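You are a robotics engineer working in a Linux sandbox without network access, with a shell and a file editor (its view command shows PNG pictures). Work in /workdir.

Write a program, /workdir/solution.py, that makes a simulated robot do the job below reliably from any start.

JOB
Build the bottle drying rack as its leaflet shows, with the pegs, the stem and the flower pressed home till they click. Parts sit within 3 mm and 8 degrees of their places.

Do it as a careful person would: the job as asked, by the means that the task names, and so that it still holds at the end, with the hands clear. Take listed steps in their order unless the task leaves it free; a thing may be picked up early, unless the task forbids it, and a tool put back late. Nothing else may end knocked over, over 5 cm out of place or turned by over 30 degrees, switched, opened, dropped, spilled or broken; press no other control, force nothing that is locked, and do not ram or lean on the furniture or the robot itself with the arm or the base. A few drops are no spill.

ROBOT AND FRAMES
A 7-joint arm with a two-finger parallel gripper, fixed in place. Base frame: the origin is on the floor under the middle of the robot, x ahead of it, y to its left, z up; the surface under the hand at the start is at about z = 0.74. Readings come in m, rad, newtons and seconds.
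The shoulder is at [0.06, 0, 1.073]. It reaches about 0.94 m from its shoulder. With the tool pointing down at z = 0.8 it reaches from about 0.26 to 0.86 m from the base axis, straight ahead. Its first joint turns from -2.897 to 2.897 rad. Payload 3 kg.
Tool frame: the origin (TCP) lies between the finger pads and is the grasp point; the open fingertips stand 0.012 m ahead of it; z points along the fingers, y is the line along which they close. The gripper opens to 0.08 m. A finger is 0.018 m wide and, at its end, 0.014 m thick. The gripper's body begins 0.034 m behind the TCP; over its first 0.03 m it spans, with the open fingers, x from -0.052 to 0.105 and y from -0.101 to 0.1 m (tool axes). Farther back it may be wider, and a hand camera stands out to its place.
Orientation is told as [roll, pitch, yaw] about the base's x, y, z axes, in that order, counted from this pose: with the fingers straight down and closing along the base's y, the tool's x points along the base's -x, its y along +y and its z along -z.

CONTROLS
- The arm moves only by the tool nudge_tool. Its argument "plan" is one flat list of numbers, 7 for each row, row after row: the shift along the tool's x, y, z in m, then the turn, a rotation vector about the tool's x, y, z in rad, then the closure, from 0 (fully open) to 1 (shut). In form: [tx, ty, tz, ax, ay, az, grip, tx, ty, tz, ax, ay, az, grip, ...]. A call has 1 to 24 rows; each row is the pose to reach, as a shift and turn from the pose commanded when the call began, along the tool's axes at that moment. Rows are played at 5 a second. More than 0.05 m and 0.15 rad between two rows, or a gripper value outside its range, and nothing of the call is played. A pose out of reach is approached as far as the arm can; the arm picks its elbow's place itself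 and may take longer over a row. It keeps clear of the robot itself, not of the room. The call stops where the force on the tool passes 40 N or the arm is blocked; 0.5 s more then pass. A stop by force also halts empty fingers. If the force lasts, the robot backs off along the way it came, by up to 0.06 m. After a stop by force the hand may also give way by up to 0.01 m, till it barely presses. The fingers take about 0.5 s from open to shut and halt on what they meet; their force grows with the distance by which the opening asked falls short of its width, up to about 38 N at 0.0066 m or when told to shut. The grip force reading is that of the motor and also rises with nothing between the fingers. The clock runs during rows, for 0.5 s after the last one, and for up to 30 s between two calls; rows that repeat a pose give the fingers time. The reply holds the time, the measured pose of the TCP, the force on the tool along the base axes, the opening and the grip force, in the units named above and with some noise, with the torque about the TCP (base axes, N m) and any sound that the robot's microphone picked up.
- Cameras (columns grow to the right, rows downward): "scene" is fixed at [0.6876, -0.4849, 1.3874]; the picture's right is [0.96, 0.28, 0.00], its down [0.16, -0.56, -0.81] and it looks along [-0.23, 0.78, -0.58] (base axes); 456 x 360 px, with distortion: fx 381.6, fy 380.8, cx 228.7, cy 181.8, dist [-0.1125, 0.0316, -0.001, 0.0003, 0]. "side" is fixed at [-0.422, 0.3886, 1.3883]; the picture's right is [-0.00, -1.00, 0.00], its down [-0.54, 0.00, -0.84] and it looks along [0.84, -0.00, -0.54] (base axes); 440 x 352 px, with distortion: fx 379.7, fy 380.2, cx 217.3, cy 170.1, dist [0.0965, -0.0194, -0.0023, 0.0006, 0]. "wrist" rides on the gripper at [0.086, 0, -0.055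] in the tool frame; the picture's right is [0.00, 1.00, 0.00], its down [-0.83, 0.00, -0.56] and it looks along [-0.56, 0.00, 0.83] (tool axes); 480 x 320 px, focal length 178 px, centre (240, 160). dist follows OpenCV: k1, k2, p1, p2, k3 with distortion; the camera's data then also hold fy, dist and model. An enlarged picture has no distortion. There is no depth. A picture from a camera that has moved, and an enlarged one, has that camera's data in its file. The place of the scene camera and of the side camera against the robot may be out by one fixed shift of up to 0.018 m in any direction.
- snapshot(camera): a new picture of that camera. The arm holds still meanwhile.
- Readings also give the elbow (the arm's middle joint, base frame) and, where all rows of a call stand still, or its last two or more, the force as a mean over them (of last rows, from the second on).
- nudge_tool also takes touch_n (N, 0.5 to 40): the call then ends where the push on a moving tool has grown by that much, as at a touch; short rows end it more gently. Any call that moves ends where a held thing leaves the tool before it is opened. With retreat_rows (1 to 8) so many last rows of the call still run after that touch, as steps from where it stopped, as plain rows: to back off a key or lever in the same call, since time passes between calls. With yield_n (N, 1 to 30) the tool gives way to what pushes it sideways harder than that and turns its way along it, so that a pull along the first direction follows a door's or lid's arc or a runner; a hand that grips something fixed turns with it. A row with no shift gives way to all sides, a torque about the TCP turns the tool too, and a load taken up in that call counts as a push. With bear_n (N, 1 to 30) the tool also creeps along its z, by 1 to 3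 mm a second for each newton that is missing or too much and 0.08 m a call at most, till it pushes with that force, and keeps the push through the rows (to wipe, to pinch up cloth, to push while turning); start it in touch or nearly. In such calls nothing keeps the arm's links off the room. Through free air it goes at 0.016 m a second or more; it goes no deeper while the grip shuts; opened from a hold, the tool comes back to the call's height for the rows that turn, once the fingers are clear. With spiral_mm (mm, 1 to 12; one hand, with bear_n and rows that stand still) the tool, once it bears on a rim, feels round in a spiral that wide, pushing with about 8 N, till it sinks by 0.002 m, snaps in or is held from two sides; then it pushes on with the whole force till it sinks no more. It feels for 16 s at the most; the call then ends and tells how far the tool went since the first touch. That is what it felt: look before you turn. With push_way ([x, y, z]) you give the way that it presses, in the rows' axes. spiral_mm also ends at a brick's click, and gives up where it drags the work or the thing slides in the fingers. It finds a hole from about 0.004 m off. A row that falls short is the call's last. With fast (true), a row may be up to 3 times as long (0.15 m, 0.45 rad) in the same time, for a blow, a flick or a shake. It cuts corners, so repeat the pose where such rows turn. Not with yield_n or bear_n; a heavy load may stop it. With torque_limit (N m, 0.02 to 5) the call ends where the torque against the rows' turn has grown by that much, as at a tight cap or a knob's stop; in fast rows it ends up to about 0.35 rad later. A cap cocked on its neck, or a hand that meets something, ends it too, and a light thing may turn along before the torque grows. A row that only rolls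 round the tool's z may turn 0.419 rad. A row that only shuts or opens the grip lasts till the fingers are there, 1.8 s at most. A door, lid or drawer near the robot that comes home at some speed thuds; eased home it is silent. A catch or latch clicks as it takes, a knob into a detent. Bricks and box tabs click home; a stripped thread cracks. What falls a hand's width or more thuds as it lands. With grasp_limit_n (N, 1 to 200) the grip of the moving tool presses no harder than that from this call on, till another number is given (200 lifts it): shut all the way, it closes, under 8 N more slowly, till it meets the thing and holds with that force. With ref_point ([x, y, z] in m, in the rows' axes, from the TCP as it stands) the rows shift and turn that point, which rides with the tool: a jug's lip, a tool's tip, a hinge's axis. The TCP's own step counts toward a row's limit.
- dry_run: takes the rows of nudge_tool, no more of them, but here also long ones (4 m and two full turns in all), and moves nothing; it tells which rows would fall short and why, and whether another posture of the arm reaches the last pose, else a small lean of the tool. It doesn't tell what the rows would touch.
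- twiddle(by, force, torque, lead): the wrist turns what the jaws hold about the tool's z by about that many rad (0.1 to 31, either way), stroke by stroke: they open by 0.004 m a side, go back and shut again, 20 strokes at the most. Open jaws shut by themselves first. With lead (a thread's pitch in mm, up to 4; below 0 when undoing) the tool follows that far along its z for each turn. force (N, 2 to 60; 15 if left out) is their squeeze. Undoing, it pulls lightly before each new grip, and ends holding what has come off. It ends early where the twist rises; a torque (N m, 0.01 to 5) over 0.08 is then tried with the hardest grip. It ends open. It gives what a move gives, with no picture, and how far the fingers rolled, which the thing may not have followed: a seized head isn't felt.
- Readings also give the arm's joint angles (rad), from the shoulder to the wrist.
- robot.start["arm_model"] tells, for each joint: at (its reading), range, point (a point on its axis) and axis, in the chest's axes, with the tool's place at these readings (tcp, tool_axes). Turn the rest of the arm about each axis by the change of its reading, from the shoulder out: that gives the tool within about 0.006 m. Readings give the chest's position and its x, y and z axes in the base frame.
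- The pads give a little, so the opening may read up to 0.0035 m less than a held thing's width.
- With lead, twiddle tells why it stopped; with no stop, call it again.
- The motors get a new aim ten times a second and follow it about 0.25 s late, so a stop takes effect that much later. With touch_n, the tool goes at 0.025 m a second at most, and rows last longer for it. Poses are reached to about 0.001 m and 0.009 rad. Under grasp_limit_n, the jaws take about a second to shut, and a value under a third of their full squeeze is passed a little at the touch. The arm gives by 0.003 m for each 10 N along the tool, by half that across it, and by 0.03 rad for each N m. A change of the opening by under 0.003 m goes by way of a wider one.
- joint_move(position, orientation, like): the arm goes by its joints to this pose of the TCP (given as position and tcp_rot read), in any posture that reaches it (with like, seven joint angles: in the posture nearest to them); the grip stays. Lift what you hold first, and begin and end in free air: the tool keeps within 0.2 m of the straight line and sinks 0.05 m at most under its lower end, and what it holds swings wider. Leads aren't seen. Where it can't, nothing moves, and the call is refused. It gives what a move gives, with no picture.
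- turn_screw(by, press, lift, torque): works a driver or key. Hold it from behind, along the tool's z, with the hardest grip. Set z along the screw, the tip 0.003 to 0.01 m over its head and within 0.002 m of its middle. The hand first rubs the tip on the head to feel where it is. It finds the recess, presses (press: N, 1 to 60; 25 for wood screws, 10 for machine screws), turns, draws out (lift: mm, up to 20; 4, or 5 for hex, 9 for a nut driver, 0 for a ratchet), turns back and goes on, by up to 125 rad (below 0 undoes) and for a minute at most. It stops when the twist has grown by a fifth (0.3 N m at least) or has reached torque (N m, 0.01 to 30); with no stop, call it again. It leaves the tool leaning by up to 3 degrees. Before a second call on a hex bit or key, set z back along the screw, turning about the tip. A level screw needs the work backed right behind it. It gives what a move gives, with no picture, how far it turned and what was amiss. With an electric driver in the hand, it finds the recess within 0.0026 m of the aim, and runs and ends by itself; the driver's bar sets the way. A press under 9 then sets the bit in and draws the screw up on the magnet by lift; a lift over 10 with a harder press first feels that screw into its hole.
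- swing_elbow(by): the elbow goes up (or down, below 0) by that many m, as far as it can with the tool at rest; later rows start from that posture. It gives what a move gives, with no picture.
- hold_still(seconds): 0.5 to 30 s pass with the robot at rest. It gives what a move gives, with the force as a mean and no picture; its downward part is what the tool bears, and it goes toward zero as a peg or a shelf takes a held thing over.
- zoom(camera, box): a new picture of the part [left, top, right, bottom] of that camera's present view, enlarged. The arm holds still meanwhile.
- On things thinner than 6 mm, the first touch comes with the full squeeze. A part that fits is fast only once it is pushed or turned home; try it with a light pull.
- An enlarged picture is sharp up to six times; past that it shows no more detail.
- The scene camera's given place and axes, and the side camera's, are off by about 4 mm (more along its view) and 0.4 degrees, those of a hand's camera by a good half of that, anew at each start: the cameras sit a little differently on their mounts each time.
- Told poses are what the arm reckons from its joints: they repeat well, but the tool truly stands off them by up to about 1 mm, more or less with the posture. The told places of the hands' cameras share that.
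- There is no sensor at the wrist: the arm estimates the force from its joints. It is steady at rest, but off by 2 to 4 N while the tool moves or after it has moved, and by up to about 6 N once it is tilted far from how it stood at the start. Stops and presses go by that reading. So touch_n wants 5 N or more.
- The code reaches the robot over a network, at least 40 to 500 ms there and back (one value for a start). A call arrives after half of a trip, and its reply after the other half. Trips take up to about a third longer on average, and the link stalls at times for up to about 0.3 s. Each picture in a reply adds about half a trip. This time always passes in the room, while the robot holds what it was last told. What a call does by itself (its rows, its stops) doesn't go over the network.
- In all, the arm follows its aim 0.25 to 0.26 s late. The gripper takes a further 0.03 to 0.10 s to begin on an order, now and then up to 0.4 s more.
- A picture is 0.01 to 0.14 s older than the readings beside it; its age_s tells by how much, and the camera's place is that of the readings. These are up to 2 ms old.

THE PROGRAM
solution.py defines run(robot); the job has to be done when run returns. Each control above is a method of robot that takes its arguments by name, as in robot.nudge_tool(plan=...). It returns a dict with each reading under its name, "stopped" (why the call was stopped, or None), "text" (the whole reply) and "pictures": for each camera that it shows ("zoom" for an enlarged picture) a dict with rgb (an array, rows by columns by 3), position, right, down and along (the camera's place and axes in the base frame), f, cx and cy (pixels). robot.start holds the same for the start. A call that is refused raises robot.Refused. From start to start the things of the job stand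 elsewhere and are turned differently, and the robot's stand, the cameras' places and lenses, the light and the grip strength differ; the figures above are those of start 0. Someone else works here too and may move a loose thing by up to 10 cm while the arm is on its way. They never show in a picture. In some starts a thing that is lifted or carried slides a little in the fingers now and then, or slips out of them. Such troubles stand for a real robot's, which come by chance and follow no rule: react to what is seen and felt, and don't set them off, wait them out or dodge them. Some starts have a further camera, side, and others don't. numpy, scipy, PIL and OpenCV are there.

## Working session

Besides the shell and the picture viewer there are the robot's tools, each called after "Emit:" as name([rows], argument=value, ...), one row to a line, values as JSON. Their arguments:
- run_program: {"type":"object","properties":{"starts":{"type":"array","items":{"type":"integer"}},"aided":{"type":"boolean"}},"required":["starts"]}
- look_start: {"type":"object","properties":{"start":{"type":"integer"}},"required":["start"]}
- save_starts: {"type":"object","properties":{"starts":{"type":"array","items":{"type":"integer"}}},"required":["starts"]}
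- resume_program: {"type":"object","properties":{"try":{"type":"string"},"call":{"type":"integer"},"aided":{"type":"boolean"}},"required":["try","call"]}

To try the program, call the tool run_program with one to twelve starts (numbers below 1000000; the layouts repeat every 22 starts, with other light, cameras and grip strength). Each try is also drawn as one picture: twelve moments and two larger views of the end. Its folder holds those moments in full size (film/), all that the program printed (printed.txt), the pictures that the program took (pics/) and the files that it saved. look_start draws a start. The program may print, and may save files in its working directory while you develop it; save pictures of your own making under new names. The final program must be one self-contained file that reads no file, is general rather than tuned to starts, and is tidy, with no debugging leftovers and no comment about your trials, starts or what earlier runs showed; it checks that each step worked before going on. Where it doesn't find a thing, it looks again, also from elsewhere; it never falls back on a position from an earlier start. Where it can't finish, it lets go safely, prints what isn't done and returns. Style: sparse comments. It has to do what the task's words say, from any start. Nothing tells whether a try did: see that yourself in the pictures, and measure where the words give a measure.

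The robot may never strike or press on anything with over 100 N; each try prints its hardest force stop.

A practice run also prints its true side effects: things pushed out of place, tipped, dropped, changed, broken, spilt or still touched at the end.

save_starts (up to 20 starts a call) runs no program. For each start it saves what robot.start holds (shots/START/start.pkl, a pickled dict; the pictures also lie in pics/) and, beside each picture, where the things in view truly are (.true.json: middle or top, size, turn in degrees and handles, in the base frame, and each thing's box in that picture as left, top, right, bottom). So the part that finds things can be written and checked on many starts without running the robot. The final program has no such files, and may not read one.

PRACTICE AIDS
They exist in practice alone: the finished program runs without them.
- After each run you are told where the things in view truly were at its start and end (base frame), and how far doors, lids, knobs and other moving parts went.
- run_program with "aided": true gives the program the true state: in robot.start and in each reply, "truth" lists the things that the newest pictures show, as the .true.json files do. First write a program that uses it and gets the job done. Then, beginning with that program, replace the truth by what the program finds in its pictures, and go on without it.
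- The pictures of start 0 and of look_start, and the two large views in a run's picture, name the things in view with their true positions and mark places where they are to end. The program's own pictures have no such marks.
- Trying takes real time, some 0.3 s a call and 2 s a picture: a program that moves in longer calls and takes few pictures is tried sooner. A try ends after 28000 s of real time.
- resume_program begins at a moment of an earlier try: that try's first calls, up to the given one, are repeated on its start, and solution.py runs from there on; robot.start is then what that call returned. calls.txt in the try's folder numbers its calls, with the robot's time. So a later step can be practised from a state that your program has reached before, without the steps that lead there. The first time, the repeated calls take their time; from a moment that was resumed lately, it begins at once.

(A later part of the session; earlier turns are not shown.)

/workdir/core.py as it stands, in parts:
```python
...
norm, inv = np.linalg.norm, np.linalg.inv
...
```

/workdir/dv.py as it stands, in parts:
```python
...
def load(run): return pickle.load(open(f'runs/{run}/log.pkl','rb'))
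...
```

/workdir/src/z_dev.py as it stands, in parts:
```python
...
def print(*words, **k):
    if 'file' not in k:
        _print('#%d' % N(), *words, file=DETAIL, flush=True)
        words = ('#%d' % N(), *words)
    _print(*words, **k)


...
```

```bash
cd /workdir; cat src/z_dev.py; diff old/solution_033.py <(grep -v '^ *note(' core.py) | head -400
```

```text
# ---- development logging (not part of the final program)
import pickle, time, os, traceback
np.set_printoptions(precision=4, suppress=True, linewidth=200)
_run, _fit, _choose, _headroom = run, fit, choose, headroom
LOG, FITS, SPENT, STATES = [], [], {}, {}
RESUME, ONLY, BASECALL, HOOK = None, None, 0, None
SHAPES = {s.name: s for s in (HOOP, POT, SHORT, TALL, STEM, WIDE, SLEEVE, NARROW, FLOWER)}
DETAIL = open('detail.txt', 'w')


def six(T):
    return np.r_[T[:3, 3] * 1e3, np.degrees(rotvec(T[:3, :3]))].round(1)


def N():
    return BASECALL + len(LOG) - 1


def say(*words):
    print('#%d' % N(), *words, file=DETAIL, flush=True)


def note(*words):
    say('  ', *words)


_print = print
MAXSET, MAXT, NSET = 4, 800, [0]


class Enough(BaseException):
    pass


def print(*words, **k):
    if 'file' not in k:
        _print('#%d' % N(), *words, file=DETAIL, flush=True)
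        words = ('#%d' % N(), *words)
    _print(*words, **k)


_Setback_init = Setback.__init__


def _counted(self, *a):
    _Setback_init(self, *a)
    NSET[0] += 1
    if NSET[0] > MAXSET:
        raise Enough(*a)


Setback.__init__ = _counted


class Spy:
    def __init__(self, robot):
        self.robot, self.start, self.Refused = robot, robot.start, robot.Refused
        LOG.append(('start', {}, robot.start))

    def __getattr__(self, name):
        def call(**k):
            t0 = time.time()
            r = getattr(self.robot, name)(**k)
            SPENT[name] = SPENT.get(name, 0) + time.time() - t0
            LOG.append((name, k, r))
            if r.get('t', 0) > MAXT:
                raise Enough('time')
            if r.get('stopped') or r.get('heard'):
                say('     t=%s' % r.get('t'), name, (r.get('stopped') or '').replace('the force on the tool changed by as much as was asked', 'touch')[:90], '| heard', r.get('heard'), r.get('position'), r.get('ft_force'), r.get('grip_width'))
            return r
        return call


def overlay(view, shape, T, T0, text):
    z = 2
    im = cv2.resize(np.uint8(view.rgb[..., ::-1] * (.75 + .25 * view.clear[..., None])), None, fx=z, fy=z, interpolation=cv2.INTER_CUBIC)
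    P = shape.outline(apply(inv(T), view.frame[:3, 3]))[0]
    for u in view.project(apply(T, P))[0]:
        if abs(u).max() < 3000:
            cv2.circle(im, tuple(np.round((u + .5) * z - .5).astype(int).tolist()), 1, (255, 0, 0), -1)
    cv2.putText(im, text, (5, 40), 0, .7, (0, 0, 255), 2)
    return im


def fit(shape, T, views, spread, reach, blockers=(), pivot=None):
    T2, q = _fit(shape, T, views, spread, reach, blockers, pivot)
    if len(views) < 5:
        at = T[:3, 3] if pivot is None or shape not in (BASE, STEM) else pivot[:3, 3]
        D = T2 @ inv(T); R = views[-1].tool[:3, :3]
        n = len(FITS); FITS.append(0)
        say('     fit%03d %s q %.2f reach %.3f d(tool) %s mm rot %s deg z %.4f' % (n, shape.name, q, reach, np.round(R.T @ (apply(D, at) - at) * 1e3, 1), np.round(np.degrees(R.T @ rotvec(D[:3, :3])), 1), T2[2, 3]))
        os.makedirs('fits', exist_ok=True)
        cv2.imwrite('fits/%03d.jpg' % n, overlay(views[-1], shape, T2, T, '%03d %s %.2f' % (n, shape.name, q)), [1, 75])
    return T2, q


def choose(scene, things, later=lambda grasp: 0, *more):
    t0 = time.time()
    choice = _choose(scene, things, later, *more)
    if choice:
        thing, T, grasp = choice
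        tool = T @ grasp.local
        say(thing.shape.name, 'at', T[:3, 3], 'lean %.0f' % np.degrees(lean(T)), 'wrist %.2f tilt %.2f stretch %.3f room %s grasp %s %.2f later %.2f' % (posture(tool)[1], norm(posture(tool)[0]), norm(stretch(tool)), np.round(room(tool, grasp.opening, scene.points([thing])), 4), grasp.point, grasp.cost, later(grasp)), '%.1fs' % (time.time() - t0))
    return choice


def state(b):
    s, c = b.scene, b.arm.camera
    return copy.deepcopy(dict(cam=(c.f, c.size, c.mount, c.grey), base=s.base, leaflet=s.leaflet and s.leaflet.pose, doubt=s.doubt, ridges=s.ridges, azimuth=s.azimuth, free=s.free,
        loose=[(t.shape.name, t.pose) for t in s.loose], filled=[x.filled for x in s.seats], opening=b.arm.opening, aim=b.arm.aim,
        held=b.held and (b.held.shape.name, b.held.pose, b.grasp.local, b.origin)))


def restore(b, S):
    s, c = b.scene, b.arm.camera
    c.f, c.size, c.mount, c.grey = S['cam']
    s.base, s.doubt, b.arm.opening, b.arm.aim = S['base'], S['doubt'], S['opening'], S['aim']
    s.ridges = S.get('ridges', joined([]))
    s.azimuth, s.free = S.get('azimuth', heading(s.base[:3, 3])), S.get('free')
    s.leaflet = None if S['leaflet'] is None else Thing(LEAFLET, S['leaflet'])
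    s.loose = [Thing(SHAPES[n], T) for n, T in S['loose']]
    for x, f in zip(s.seats, S['filled']):
        x.filled = f
    if S['held']:
        n, T, local, b.origin = S['held']
        b.held = Thing(SHAPES[n], T)
        b.grasp = min(grasps(SHAPES[n]), key=lambda g: norm(g.local - local))


def marking(name):
    inner = getattr(Builder, name)

    def outer(self, *a):
        STATES[N()] = (name, state(self))
        say('STATE', name, getattr(a[0], 'shape', LEAFLET).name if a else '')
        pickle.dump(STATES, open('states.pkl', 'wb'))
        if HOOK:
            HOOK(self, name, *a)
        return inner(self, *a)
    setattr(Builder, name, outer)


for _name in ('pick', 'install', 'regroup', 'review'):
    marking(_name)


DROPS, SEAT, PLANS, _travel = {}, [None], None, Builder.travel


def travel(self, goal):
    if not (self.held and SEAT[0] in DROPS):
        return _travel(self, goal)
    arm, f = self.arm, DROPS.pop(SEAT[0])
    arm.unwind()
    if isinstance(f, tuple):
        goal, f = shift((apply(self.scene.base, np.r_[f, 0]) - goal[:3, 3]) * [1, 1, 0]) @ goal, 1.
    height = headroom(self.scene, arm.aim, goal, arm.width, self.held)
    a, b = [raised(T, height - T[2, 3]) for T in (arm.aim, goal)]
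    arm.move(a)
    path = line(a, b)
    k = int(f * (len(path) - 1))
    if k > 3:
        arm.play(path[:k - 3])
    rows = (path + [b] * 4)[max(k - 3, 0):k + 4]
    plan = np.reshape(arm.plan(rows), (-1, 7))
    plan[-5:, 6] = 1 - min(arm.width + 0.008, 0.08) / 0.08
    arm.reading = arm.call('nudge_tool', plan=plan.ravel().tolist())
    arm.aim = arm.tool
    arm.grip(0)
    print('DROPPED', self.held.shape.name, path[k][:3, 3], 'width', arm.width)
    raise Setback('test drop')


Builder.travel = travel
_undone = Scene.undone
Scene.undone = lambda self, seat: [s for s in _undone(self, seat) if not ONLY or self.seats.index(s) in ONLY]


def run(robot):
    global BASECALL, RESUME, ONLY
    if PLANS:
        import zlib
        ONLY, drops = PLANS(zlib.crc32(robot.start['pictures']['wrist']['rgb'].tobytes()), robot.start)
        DROPS.update(drops)
        say('PLAN', ONLY, DROPS)
    if isinstance(RESUME, list):
        def when(r):
            return next(float(l.split()[1]) for l in open(f'/workdir/runs/{r[0]}/calls.txt') if l.startswith(f'{r[1]} '))
        RESUME = min(RESUME, key=lambda r: abs(when(r) - robot.start['t']))
    t0 = time.time()
    try:
        spy = Spy(robot)
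        if RESUME:
            BASECALL = RESUME[1]
            name, S = pickle.load(open(f'/workdir/runs/{RESUME[0]}/states.pkl', 'rb'))[RESUME[1]]
            spy.start = dict(robot.start, pictures={'wrist': dict(f=1, rgb=np.zeros((2, 2, 3)))})
            b = Builder(spy)
            restore(b, S)
        else:
            b = Builder(spy)
        if not RESUME:
            b.scene.begin()
        else:
            L = pickle.load(open(f'/workdir/runs/{RESUME[0]}/log.pkl', 'rb'))
            z = next(i for i, x in enumerate(L) if x[0] == 'zoom')
            for i in [i for i in range(z) if L[i][0] == 'snapshot'][-9:]:
                r = L[i - 1][2]
                T = pose(Rotation.from_euler('xyz', r['tcp_rot']).as_matrix() @ DOWN, r['position'])
                b.scene.first_views.append(View(b.arm.camera, L[i][2]['pictures']['wrist'], T, r['grip_width']))
        if RESUME and name == 'regroup':
            b.regroup(next(x for i, x in enumerate(b.scene.seats) if not x.filled and not (ONLY and i not in ONLY)), 1)
        for i, seat in enumerate(list(b.scene.seats)):
            if not seat.filled and not (ONLY and i not in ONLY):
                SEAT[0] = i
                try:
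                    b.fill(seat)
                except Setback as e:
                    print('GIVEN UP', e)
                    if not PLANS or seat.shape is STEM:
                        raise
                    b.withdraw()
                    b.scene.seats.remove(seat)
        if not ONLY or 17 in ONLY:
            b.review()
        print('built')
    except Enough as e:
        print('ENOUGH', e)
    except Exception:
        print(traceback.format_exc()[-600:])
    finally:
        print('calls', len(LOG), 'real %.0f s' % (time.time() - t0), 'sim', [r['t'] for n, k, r in LOG if 't' in r][-1], {k: round(v) for k, v in SPENT.items()})
        pickle.dump(LOG, open('log.pkl', 'wb'))
327,328c327,328
<     def __init__(self, shape, T):
<         self.shape, self.pose = shape, T
---
>     def __init__(self, shape, T, seat=None):
>         self.shape, self.pose, self.seat = shape, T, seat
953c953,969
<         return [Thing(seat.shape, base @ seat.local) for seat in self.seats if seat.filled]
---
>         return [Thing(seat.shape, base @ seat.local, seat) for seat in self.seats if seat.filled]
> 
>     def undone(self, seat):
>         """The empty seats that come before this one."""
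>         return [other for other in self.seats[:self.seats.index(seat)] if not other.filled]
> 
>     def movable(self):
>         """The parts that are not fast, those on the stem first and from below."""
>         capped = any(seat.filled and seat.clicks and seat.on_stem for seat in self.seats)
>         placed = [thing for thing in self.built() if not thing.seat.clicks and not (capped and thing.seat.on_stem)]
>         return sorted(placed, key=lambda thing: not thing.seat.on_stem) + self.loose
> 
>     def without(self, things):
>         scene = copy.copy(self)
>         scene.loose = [thing for thing in self.loose if thing not in things]
>         scene.seats = [seat for seat in self.seats if all(thing.seat is not seat for thing in things)]
>         return scene
1170c1186
< Hold = collections.namedtuple('Hold', 'point width yaw along slack cost', defaults=(0., UP, 0.005, 0.))
---
> Hold = collections.namedtuple('Hold', 'point width yaw along slack cost least', defaults=(0., UP, 0.005, 0., None))
1198c1214
<     FLOWER: [Hold(UP * 0.016, 0.04, side * TURN / 4, Y, 0.009) for side in (1, -1)]}
---
>     FLOWER: [Hold(UP * 0.016 + X * 0.0015, 0.04, side * TURN / 4, Y, 0.009) for side in (1, -1)]}
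1209c1225,1226
<     FLOWER: bars(0.0246, [0.003]) + [Hold(UP * 0.017, 0.04, a, circle(a)) for a in (np.arange(5) + 1.25) * TURN / 5]}
---
>     FLOWER: bars(0.0246, [0.003])
>     + [Hold(UP * 0.017 + circle(a - TURN / 4) * 0.0015, 0.04, a, circle(a)) for a in (np.arange(5) + 1.25) * TURN / 5]}
1217a1235
>         self.least = hold.least or self.width - 0.0035
1236c1254
<     def clamped(self, T, middle):
---
>     def clamped(self, T):
1240c1258
<         return pose(square, [point[0], middle, point[2]]) @ shift(-point) @ T
---
>         return pose(square, point * [1, 0, 1]) @ shift(-point) @ T
1252,1253c1270,1271
< def fallen_grasps(shape, T, floor):
<     """The fingers close nearly level. Where the part lies low, only the pads' corners get at it."""
---
> def fallen_holds(shape, T):
>     """Holds, each with the ways in which the fingers may close on it."""
1255c1273
<         point, along = apply(T, hold.point), T[:3, :3] @ hold.along
---
>         along = T[:3, :3] @ hold.along
1260c1278,1298
<         for across, pitch in itertools.product(ways[abs(ways[:, 2]) < 0.35], np.arange(-0.6, 1.3, 0.1)):
---
>         yield hold, ways[abs(ways[:, 2]) < 0.35]
> 
> 
> def rough_holds(shape, T):
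>     """Holds from any side, in which the part swings round as the fingers close."""
>     skin, least = apply(T, shape.skin), min(hold.width for hold in FALLEN[shape]) / 2
>     spots = [shape.middle] if shape is FLOWER else [hold.point for hold in FALLEN[shape]]
>     for spot, across in itertools.product(apply(T, np.array(spots)), circle(np.arange(12) * TURN / 24)):
>         beside = np.cross(across, UP)
>         span = (skin - spot)[abs((skin - spot) @ beside) < 0.012] @ across
>         point = apply(inv(T), spot + across * (span.min() + span.max()) / 2)
>         if np.ptp(span) < 0.06:
>             hold = Hold(point, np.ptp(span) + 0.001, along=beside @ T[:3, :3], cost=0.5 + 10 * np.ptp(span), least=least)
>             yield hold, [across, -across]
> 
> 
> def fallen_grasps(shape, T, floor, holds):
>     """The fingers close nearly level. Where the part lies low, only the pads' corners get at it."""
>     for hold, ways in holds(shape, T):
>         point = apply(T, hold.point)
>         for across, pitch in itertools.product(ways, np.arange(-0.6, 1.3, 0.1)):
1312c1350,1351
<         if gap < 0.001:
---
>         tried = sum(np.exp(-norm((tool - T)[:3] * [1.5, 1.5, 1.5, 25]) ** 2) for T in self.shunned)
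>         if gap < 0.001 or tried > 2:
1319d1357
<         tried = sum(np.exp(-norm((tool - T)[:3] * [1.5, 1.5, 1.5, 25]) ** 2) for T in self.shunned)
1351,1357c1389,1391
< def laying(scene, held, opening):
<     """The best way to set a part down on the free place, as (cost, tool pose).
< 
<     A slender part is laid flat where a leaning hand gets at it, any other as upright as it gets.
<     """
<     site, boxes, options = Site(scene, scene.free[None]), hand_boxes(opening), []
<     slender = held.shape in (HOOP, SHORT, TALL, STEM)
---
> def lowerings(held, opening):
>     """Tool poses that set a part down, as (cost, pose): a slender one flat, any other as upright as it gets."""
>     boxes, slender, options = hand_boxes(opening), held.shape in HOLDERS, []
1363,1365c1397,1405
<             options.append((3 * abs(lean(tool @ held.pose) - slender * TURN / 4) + 25 * drop, raised(tool, drop)))
<     best = np.inf, None
<     for (cost, tool), yaw in itertools.product(sorted(options, key=lambda option: option[0]), np.arange(6) * TURN / 6):
---
>             cost = 3 * abs(lean(tool @ held.pose) - slender * TURN / 4) + 25 * drop + 0.3 * pitch ** 2
>             options.append((cost, raised(tool, drop)))
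>     return sorted(options, key=lambda option: option[0])
> 
> 
> def laying(scene, held, opening):
>     """The tool pose that sets a part down on the free place, where a leaning hand gets at a slender one again."""
>     site, slender, best = Site(scene, scene.free[None]), held.shape in HOLDERS, (np.inf, None)
>     for (cost, tool), yaw in itertools.product(lowerings(held, opening), np.arange(6) * TURN / 6):
1372c1412,1414
<     return best
---
>     if best[1] is None:
>         raise Setback(f'there is no room to lay the {held.shape.name} down')
>     return best[1]
1382c1424
< def offers(thing, floor, usual):
---
> def offers(thing, floor, kind):
1386,1387c1428,1429
<     if not usual:
<         return [(grasp, [T]) for T in poses for grasp in fallen_grasps(thing.shape, T, floor)]
---
>     if kind:
>         return [(grasp, [T]) for T in poses for holds in kind for grasp in fallen_grasps(thing.shape, T, floor, holds)]
1392c1434
< def choose(scene, things, later=lambda grasp: 0):
---
> def choose(scene, things, later=lambda grasp: 0, unusual=(fallen_holds,)):
1397c1439
<     for usual in (True, False):
---
>     for kind in (None, unusual):
1399c1441
<                    for thing, site in zip(things, sites) for offer in offers(thing, site.floor, usual)]
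---
>                    for thing, site in zip(things, sites) for offer in offers(thing, site.floor, kind)]
1412,1419c1454,1471
< def hindrances(scene, things):
<     """The loose parts that keep the hand from the things."""
<     for other in scene.loose:
<         cleared = copy.copy(scene)
<         cleared.loose = [thing for thing in scene.loose if thing is not other]
<         close = [thing for thing in things if thing is not other and norm(thing.middle - other.middle) < 0.25]
<         if choose(cleared, close):
<             yield other
---
> def hindrances(scene, thing):
>     """The parts that keep the hand from the thing; of those on the stem, only the uppermost."""
>     def workable(tools, gone):
>         site = pick_site(scene.without(gone), thing)
>         return [(tool, opening) for tool, opening in tools if site.cost(tool, opening, APPROACH) < 2.5]
> 
>     gone, stacked = [other for other in scene.movable() if other is not thing], []
>     floor = pick_site(scene, thing).floor
>     tools = workable([(T @ grasp.local, grasp.opening) for kind in (None, (fallen_holds, rough_holds))
>                       for grasp, poses in offers(thing, floor, kind) for T in poses], gone)
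>     for other in list(gone):
>         on_stem, rest = other.seat and other.seat.on_stem, [each for each in gone if each is not other]
>         left = [] if on_stem and stacked else workable(tools, rest)
>         if left:
>             tools, gone = left, rest
>         elif on_stem:
>             stacked.append(other)
>     return [other for other in gone if tools and other not in stacked[:-1]]
1425,1426c1477,1480
<         choice = choose(scene, [thing],
<                         lambda grasp: laying(scene, Thing(thing.shape, inv(grasp.local)), grasp.opening)[0])
---
>         def lowered(grasp):
>             return min([np.inf] + [cost for cost, _ in lowerings(Thing(thing.shape, inv(grasp.local)), grasp.opening)])
> 
>         choice = choose(scene.without([thing]), [thing], lowered, (fallen_holds, rough_holds))
1453c1507
< ATTEMPTS = 15
---
> ATTEMPTS = 20
1472c1526
<         self.pads, self.offered = 0., False
---
>         self.offered = False
1487,1489c1541,1543
<         """Fallen parts go first. If none can go straight to its seat, it is turned over, or the way is cleared."""
<         scene, shape = self.scene, seat.shape
<         things = [thing for thing in scene.loose if thing.shape is shape]
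---
>         """Fallen parts go first."""
>         scene = self.scene
>         things = [thing for thing in scene.loose if thing.shape is seat.shape]
1495,1496c1549
<         direct = choose(scene, fallen, fitting) or choose(scene, things, fitting)
<         choice = direct or removal(scene, things) or removal(scene, hindrances(scene, things))
---
>         choice = not scene.undone(seat) and (choose(scene, fallen, fitting) or choose(scene, things, fitting))
1498c1551
<             raise Setback(f'no {shape.name} is within reach')
---
>             raise Setback(f'a {self.rearrange(seat, things).shape.name} had to be laid down elsewhere')
1501,1503c1554,1577
<         if not direct:
<             self.lay(laying(scene, self.held, self.grasp.opening)[1])
<             raise Setback(f'a {choice[0].shape.name} had to be laid down elsewhere')
---
> 
>     def rearrange(self, seat, things):
>         """Moves one of the things to the free place, or else a part that is in its way; returns what it moved.
> 
>         Once the thing is out, the parts that had to leave their seats go back.
>         """
>         scene = self.scene
>         choice = removal(scene, things) or removal(scene, (other for t in things for other in hindrances(scene, t)))
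>         if not choice:
>             scene.shunned.clear()
>             raise Setback(f'no {seat.shape.name} is within reach')
>         thing, depth = choice[0], 0
>         if thing.seat:
>             thing.seat.filled, thing.seat, depth = False, None, thing.seat.depth
>             scene.loose.append(thing)
>         self.take(*choice)
>         self.origin = None
>         self.arm.lift(0.03 + depth, 0.01)
>         self.put_down()
>         if thing in things and scene.undone(seat):
>             scene.survey()
>             for other in scene.undone(seat):
>                 self.fill(other)
>         return thing
1511c1585
<             return backed(thing.pose @ grasp.local @ shift(-Y * self.pads), distance)
---
>             return backed(thing.pose @ grasp.local, distance)
1543c1617
<         if abs(arm.width + 0.001 - grasp.width) > 0.0035:
---
>         if not grasp.least < arm.width + 0.001 < grasp.width + 0.0035:
1547c1621
<         self.held = Thing(shape, grasp.clamped(inv(arm.tool) @ thing.pose, self.pads))
---
>         self.held = Thing(shape, grasp.clamped(inv(arm.tool) @ thing.pose))
1552,1553c1626,1627
<         T, quality = locate(held.shape, tool @ held.pose, [view], [0.001, 0.0007, 0.001, 0.025, 0.025, 0.005],
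<                             blockers, self.grasp.contact(tool @ held.pose), free=[1, 0, 1, 1, 1, 4])
---
>         T, quality = locate(held.shape, tool @ held.pose, [view], [0.001, 0.001, 0.001, 0.025, 0.025, 0.005],
>                             blockers, self.grasp.contact(tool @ held.pose), free=[1, 0.2, 1, 1, 1, 4])
1557d1630
<         self.pads += 0.3 * (np.clip(apply(held.pose, self.grasp.point)[1], -0.002, 0.002) - self.pads)
1602c1675
<         for aside in play * np.array([0, 0, 1, -1, 2, -2]):
---
>         for aside in play * np.array([0 * X, 0 * X, X, -X, Y, -Y, 2 * X, -2 * X]):
1611c1684
<                 arm.approach(shift(unit(arm.aim[:3, 0] * [1, 1, 0]) * aside) @ tool_at(seat.depth + 0.004))
---
>                 arm.approach(shift(apply(spin(heading(arm.aim[:3, 0])), aside)) @ tool_at(seat.depth + 0.004))
1735c1808,1811
<     def lay(self, tool):
---
>     def put_down(self):
>         """At the part's origin if it has one, else on the free place."""
>         held, opening = self.held, self.grasp.opening
>         tool = laying(self.scene, held, opening) if self.origin is None else self.origin @ inv(held.pose)
1738c1814
<         self.arm.grip(self.grasp.opening)
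---
>         self.arm.grip(opening)
1741,1743d1816
<     def put_back(self):
<         self.lay(self.origin @ inv(self.held.pose))
< 
1746c1819
<         if self.held and arm.width < self.grasp.width / 2:
---
>         if self.held and arm.width < 0.7 * self.grasp.least:
1756,1757c1829,1830
<         if self.held and attempt % 3 == 0:
<             self.put_back()
---
>         if self.held and (self.origin is None or attempt % 3 == 0):
>             self.put_down()
1835c1908
<         for step in (self.back_off, lambda: self.held and self.put_back(), self.arm.rise):
---
>         for step in (self.back_off, lambda: self.held and self.put_down(), self.arm.rise):
```

```bash
cd /workdir; ls runs/ | tail -12; for s in 302 304 306; do d=$(ls -d runs/037*$s* 2>/dev/null); echo $d; done; ls runs/037* | head -30
```

```text
034_start233
035_start233
036_start225
036_start233
037_start300
037_start301
037_start302
037_start303
037_start304
037_start305
037_start306
037_start307
runs/037_start302
runs/037_start304
runs/037_start306
runs/037_start300:
calls.txt
detail.txt
film
film.png
fits
log.pkl
pics
printed.txt
solution.py
states.pkl

runs/037_start301:
calls.txt
detail.txt
film
film.png
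fits
log.pkl
pics
printed.txt
solution.py
states.pkl

runs/037_start302:
calls.txt
detail.txt
film
film.png
fits
```

```bash
cd /workdir; for s in 302 304 306; do echo == $s; cut -c1-200 runs/037_start$s/printed.txt | head -30; done; grep -n -A200 'DROPPED' runs/037_start304/detail.txt | grep -v 'fit[0-9]' | cut -c1-220 | head -90
```

```text
== 302
#374 DROPPED flower [0.3573 0.4555 1.0053] width 0.0
#374 flower: test drop
#415 flower: a narrow ring had to be laid down elsewhere
#459 flower: a sleeve had to be laid down elsewhere
#509 flower: a wide ring had to be laid down elsewhere
#560 flower: a hoop had to be laid down elsewhere
#621 flower: a hoop had to be laid down elsewhere
#672 flower: a hoop had to be laid down elsewhere
#676 flower: the place is out of reach
#678 flower: the place is out of reach
#680 flower: the place is out of reach
#682 flower: the place is out of reach
#684 flower: the place is out of reach
#686 flower: the place is out of reach
#688 flower: the place is out of reach
#690 flower: the place is out of reach
#692 flower: the place is out of reach
#694 flower: the place is out of reach
#696 flower: the place is out of reach
#698 flower: the place is out of reach
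#700 flower: the place is out of reach
#700 GIVEN UP the flower could not be fitted
#702 the place is out of reach
#705 ENOUGH the place is out of reach
#705 calls 706 real 2620 s sim 1538.8 {'nudge_tool': 1810, 'snapshot': 111, 'zoom': 95, 'joint_move': 18}
== 304
#331 sleeve: stopped in row 7: the held thing left the tool; the commanded pose is now the measured one
#416 DROPPED flower [ 0.5636 -0.1362  1.0058] width 0.0
#416 flower: test drop
#460 flower: a narrow ring had to be laid down elsewhere
#506 flower: a sleeve had to be laid down elsewhere
#555 flower: a wide ring had to be laid down elsewhere
#606 flower: a hoop had to be laid down elsewhere
#661 flower: a hoop had to be laid down elsewhere
#707 flower: a hoop had to be laid down elsewhere
#754 flower: a hoop had to be laid down elsewhere
#796 flower: a hoop had to be laid down elsewhere
#831 ENOUGH time
#831 calls 832 real 3323 s sim 2106.7 {'nudge_tool': 2228, 'snapshot': 163, 'zoom': 116, 'joint_move': 26}
== 306
#359 DROPPED flower [ 0.5362 -0.1558  1.0059] width 0.0
#359 flower: test drop
#403 flower: a hoop had to be laid down elsewhere
#458 flower: a hoop had to be laid down elsewhere
#520 flower: a pot had to be laid down elsewhere
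#609 hoop: a hoop had to be laid down elsewhere
#667 hoop: a hoop had to be laid down elsewhere
#727 hoop: a hoop had to be laid down elsewhere
#791 hoop: a hoop had to be laid down elsewhere
#830 ENOUGH time
#830 calls 831 real 3359 s sim 2111.7 {'nudge_tool': 2215, 'snapshot': 146, 'zoom': 133, 'joint_move': 14}
341:#416 DROPPED flower [ 0.5636 -0.1362  1.0058] width 0.0
342-#416 flower: test drop
343-#416 STATE regroup flower
396-#445    examined flower [ 0.6081 -0.0669  0.7564] 0.72 (array([ 0.6085, -0.0673,  0.7778]), 178)
397-#445 STATE pick flower
398-#445 narrow ring at [ 0.627  -0.0407  0.9109] lean 0 wrist -0.69 tilt 0.00 stretch 0.487 room [0.0108 0.0238] grasp [0.    0.    0.029] 0.00 later 0.00 0.5s
402-#458      t=919.6 nudge_tool stopped in row 19: touch; the commanded pose now lies on the row's line, as far along as t | heard None [0.5547, 0.1662, 0.772] [-1.5, -0.4, 4.7] 0.0232
403-#460 flower: a narrow ring had to be laid down elsewhere
404-#460 STATE regroup flower
405-#481    kept? flower 0.67 [ 0.   0.6 -0.5  0.  -0.9 -0.5]
454-#489    examined narrow ring [0.5556 0.1679 0.76  ] 0.73 (array([0.5537, 0.1679, 0.7437]), 0)
455-#489 STATE pick flower
456-#489 sleeve at [ 0.6271 -0.0401  0.8709] lean 0 wrist -1.73 tilt 0.80 stretch 0.592 room [0.0116 0.0038] grasp [0.    0.    0.034] 0.46 later 0.19 6.6s
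468-#504      t=1057.5 nudge_tool stopped in row 17: touch; the commanded pose now lies on the row's line, as far along as t | heard None [0.5234, -0.4779, 0.7799] [0.0, -0.1, 4.2] 0.0203
469-#506 flower: a sleeve had to be laid down elsewhere
470-#506 STATE regroup flower
471-#527    kept? flower 0.65 [ 0.7  0.4 -0.2  0.3 -0.4 -0.1]
472-#527    kept? narrow ring 0.39 [ 0.1 -0.1  0.8 -0.3 -0.2  0. ]
503-#534    examined sleeve [ 0.5281 -0.4745  0.7641] 0.79 (array([ 0.5281, -0.4745,  0.743 ]), 0)
```

```bash
cd /workdir; cat > t_j302.py <<'EOF'
import pickle, sys, numpy as np
np.set_printoptions(precision=3, suppress=True, linewidth=200)
L = pickle.load(open(f'runs/{sys.argv[1]}/log.pkl', 'rb'))
for i in range(int(sys.argv[2]), int(sys.argv[3])):
    n, k, r = L[i]
    if 'position' in r:
        print(i, n, len(k.get('plan', [])) // 7, np.array(r['position']), np.array(r['tcp_rot']), np.array(r['joint angles']), r['grip_width'], (r.get('stopped') or '')[:40], 'OOR' if 'out of reach' in r['text'] else '', r.get('heard') or '')
    else:
        print(i, n)
EOF
python3 t_j302.py 037_start302 660 682; python3 t_j302.py 037_start304 780 806
```

```text
660 nudge_tool 18 [0.352 0.431 0.905] [-0.002 -0.148  2.291] [ 1.477  0.195 -0.518  2.334  0.41   0.639 -1.653] 0.0799   
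661 snapshot
662 nudge_tool 13 [0.358 0.427 0.845] [ 0.019 -0.197  2.323] [ 1.407  0.354 -0.456  2.3    0.654  0.597 -1.908] 0.0799   
663 zoom
664 nudge_tool 2 [0.358 0.425 0.843] [-0.009 -0.279  2.291] [ 1.342  0.342 -0.401  2.318  0.798  0.576 -2.016] 0.0799   
665 nudge_tool 9 [0.352 0.432 0.81 ] [-0.007 -0.279  2.291] [ 1.311  0.429 -0.337  2.286  0.885  0.531 -2.073] 0.0799   
666 nudge_tool 1 [0.351 0.432 0.81 ] [-0.004 -0.277  2.292] [ 1.312  0.429 -0.337  2.286  0.88   0.534 -2.068] 0.0729   
667 nudge_tool 5 [0.352 0.432 0.853] [-0.007 -0.279  2.292] [ 1.377  0.321 -0.421  2.318  0.771  0.588 -1.974] 0.0729   
668 nudge_tool 24 [0.206 0.508 0.926] [-0.396  0.66  -2.425] [ 0.058  0.365  1.096  2.346 -2.403  0.162 -0.628] 0.0729   
669 nudge_tool 10 [0.172 0.527 0.803] [-0.002  0.903 -1.885] [ 0.353  0.71   0.894  2.367 -2.789  0.668 -0.792] 0.0729   
670 nudge_tool 19 [0.172 0.527 0.769] [-0.004  0.903 -1.886] [ 0.396  0.81   0.831  2.334 -2.852  0.724 -0.787] 0.0729 stopped in row 19: the force on the tool  
671 nudge_tool 1 [0.172 0.527 0.769] [-0.005  0.902 -1.889] [ 0.396  0.81   0.831  2.334 -2.854  0.724 -0.787] 0.0799   
672 nudge_tool 5 [0.166 0.508 0.809] [-0.005  0.902 -1.889] [ 0.321  0.661  0.918  2.431 -2.801  0.679 -0.75 ] 0.0799   
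673 nudge_tool 1 [0.166 0.509 0.809] [-0.005  0.902 -1.889] [ 0.323  0.661  0.918  2.431 -2.801  0.681 -0.75 ] 0.0799   
674 nudge_tool 2 [0.161 0.494 0.821] [-0.005  0.902 -1.889] [ 0.281  0.597  0.963  2.489 -2.794  0.672 -0.717] 0.0799   
675 nudge_tool 8 [0.16  0.493 1.12 ] [ 0.002  0.901 -1.885] [ 0.641 -0.295  0.588  2.25  -2.595 -0.267 -0.435] 0.0799   
676 nudge_tool 24 [0.247 0.367 1.119] [-0.613  0.274 -3.018] [ 1.183 -0.344 -0.216  2.299 -2.857 -0.572  0.553] 0.0799  OOR 
677 nudge_tool 1 [0.247 0.367 1.119] [-0.611  0.276 -3.018] [ 1.182 -0.344 -0.213  2.299 -2.857 -0.572  0.553] 0.0799   
678 nudge_tool 3 [0.246 0.363 1.122] [-0.618  0.281 -3.019] [ 1.176 -0.361 -0.211  2.307 -2.859 -0.572  0.553] 0.0799  OOR 
679 nudge_tool 1 [0.246 0.363 1.122] [-0.618  0.281 -3.019] [ 1.176 -0.361 -0.211  2.307 -2.859 -0.572  0.553] 0.0799   
680 nudge_tool 2 [0.246 0.361 1.123] [-0.625  0.285 -3.021] [ 1.176 -0.374 -0.213  2.316 -2.859 -0.569  0.548] 0.0799  OOR 
681 nudge_tool 1 [0.246 0.361 1.124] [-0.625  0.285 -3.021] [ 1.176 -0.374 -0.213  2.316 -2.859 -0.569  0.548] 0.0799   
780 zoom
781 nudge_tool 13 [ 0.423 -0.293  1.08 ] [0.003 0.203 0.529] [-0.929 -0.209  0.3    2.262 -0.133  1.168 -1.108] 0.0324   
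782 zoom
783 nudge_tool 24 [ 0.502 -0.027  1.08 ] [-0.016 -0.543  0.061] [-0.513 -0.59   0.501  2.738  0.695  0.466 -0.621] 0.0265   
784 nudge_tool 6 [ 0.506 -0.014  0.922] [ 0.    -0.576  0.035] [-0.04   0.017  0.175  2.492  2.347 -0.08  -2.267] 0.0265   
785 snapshot
786 nudge_tool 14 [ 0.509 -0.029  0.858] [ 0.168 -0.574 -0.05 ] [-0.101  0.159  0.119  2.506  2.306  0.154 -2.264] 0.0265   
787 zoom
788 nudge_tool 1 [ 0.506 -0.028  0.859] [ 0.169 -0.595 -0.061] [-0.087  0.145  0.098  2.519  2.379  0.171 -2.335] 0.0265   
789 nudge_tool 9 [ 0.524 -0.023  0.831] [ 0.169 -0.595 -0.061] [-0.049  0.262  0.054  2.435  2.477  0.197 -2.44 ] 0.0265   
790 nudge_tool 1 [ 0.524 -0.023  0.831] [ 0.169 -0.593 -0.061] [-0.047  0.264  0.052  2.433  2.477  0.197 -2.44 ] 0.007   
791 nudge_tool 5 [ 0.524 -0.023  0.874] [ 0.169 -0.593 -0.061] [-0.087  0.143  0.131  2.478  2.283  0.127 -2.211] 0.007   
792 nudge_tool 24 [0.612 0.2   0.882] [-0.281  0.686  1.11 ] [ 1.417  0.998 -1.079  1.78   0.215  1.169 -0.897] 0.007   
793 nudge_tool 7 [0.629 0.242 0.818] [-0.004  0.895  1.41 ] [ 1.215  1.222 -0.915  1.361  0.166  1.452 -1.004] 0.007   
794 nudge_tool 19 [0.63  0.243 0.787] [-0.011  0.895  1.401] [ 1.192  1.288 -0.901  1.311  0.199  1.44  -0.986] 0.007   
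795 nudge_tool 1 [0.631 0.243 0.787] [-0.014  0.895  1.4  ] [ 1.192  1.285 -0.901  1.312  0.197  1.436 -0.983] 0.0259   
796 nudge_tool 5 [0.632 0.261 0.821] [0.003 0.901 1.414] [ 1.189  1.246 -0.904  1.26   0.166  1.52  -0.991] 0.0259   
797 nudge_tool 1 [0.632 0.261 0.821] [0.004 0.902 1.412] [ 1.187  1.248 -0.902  1.26   0.166  1.52  -0.991] 0.0359   
798 nudge_tool 2 [0.634 0.277 0.834] [0.004 0.902 1.414] [ 1.171  1.251 -0.897  1.187  0.159  1.58  -0.983] 0.0359   
799 nudge_tool 8 [0.634 0.277 1.12 ] [0.002 0.895 1.417] [ 1.166  0.993 -1.086  0.934  0.009  1.984 -1.229] 0.0359   
800 nudge_tool 24 [ 0.391 -0.18   1.12 ] [-0.208  0.094 -0.099] [ 1.934  0.737 -2.461  2.487  0.223  1.243 -0.641] 0.0359   
801 nudge_tool 13 [ 0.26  -0.428  1.12 ] [-0.002  0.199 -1.026] [ 1.229  0.194 -2.405  2.068  0.096  1.415 -0.197] 0.0359   thud, thud, thud
802 snapshot
803 nudge_tool 1 [ 0.259 -0.428  1.12 ] [ 0.     0.197 -1.026] [ 1.229  0.194 -2.407  2.068  0.096  1.415 -0.199] 0.0359   
804 joint_move 0 [ 0.259 -0.427  1.121] [-0.002  0.201 -1.028] [-1.077 -0.14  -0.045  2.066 -0.026  1.414 -0.089] 0.0359   
805 nudge_tool 6 [ 0.401 -0.298  1.12 ] [-0.002  0.196 -0.642] [-0.859 -0.201  0.134  2.133  0.009  1.403 -0.089] 0.0359   
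```

```bash
cd /workdir; cat > t_drops.py <<'EOF'
import glob, pickle, re, numpy as np, os
np.set_printoptions(precision=3, suppress=True, linewidth=200)
n=0
for d in sorted(glob.glob('runs/0[2-3]*')):
    p = open(d + '/printed.txt').read() if os.path.exists(d + '/printed.txt') else ''
    for l in p.splitlines():
        if 'left the tool' in l or 'not in the hand' in l:
            m = re.match(r'#(\d+)', l)
            where = ''
            if m and os.path.exists(d + '/states.pkl'):
                S = pickle.load(open(d + '/states.pkl', 'rb'))
                k = int(m.group(1))
                s = S.get(k)
                if s:
                    st = s[1]
                    where = np.linalg.inv(st['base']) @ np.r_[st['aim'][:3, 3], 1]
            print(d[5:], l[:70], where)
EOF
python3 t_drops.py; ls runs | wc -l
```

```text
020_start23 #392 flower: stopped in row 20: the held thing left the tool; the comm [-0.133  0.054  0.268  1.   ]
029_start92 #352 flower: stopped in row 16: the held thing left the tool; the comm [-0.119 -0.114  0.265  1.   ]
029_start92 #567 flower: the flower is not in the hand as it should be [-0.107  0.05   0.27   1.   ]
029_start92 #578 flower: the flower is not in the hand as it should be [-0.107  0.05   0.27   1.   ]
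032_start95 #289 stem: stopped in row 10: the held thing left the tool; the comman [-0.107  0.05   0.246  1.   ]
032_start97 #367 flower: stopped in row 14: the held thing left the tool; the comm [-0.109  0.052  0.265  1.   ]
033_start225 flower: the flower is not in the hand as it should be 
033_start225 flower: the flower is not in the hand as it should be 
033_start225 flower: the flower is not in the hand as it should be 
033_start225 flower: stopped in row 24: the held thing left the tool; the commanded 
033_start230 short peg: stopped in row 11: the held thing left the tool; the comman 
033_start230 short peg: the short peg is not in the hand as it should be 
033_start230 short peg: the short peg is not in the hand as it should be 
033_start233 flower: stopped in row 14: the held thing left the tool; the commanded 
036_start225 #368 flower: the flower is not in the hand as it should be [-0.108  0.05   0.267  1.   ]
036_start225 #379 flower: the flower is not in the hand as it should be [-0.108  0.051  0.267  1.   ]
036_start225 #390 flower: the flower is not in the hand as it should be [-0.108  0.051  0.267  1.   ]
037_start304 #331 sleeve: stopped in row 7: the held thing left the tool; the comma [-0.237 -0.022  0.24   1.   ]
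037_start307 #318 sleeve: stopped in row 20: the held thing left the tool; the comm [-0.209  0.039  0.284  1.   ]
110
```

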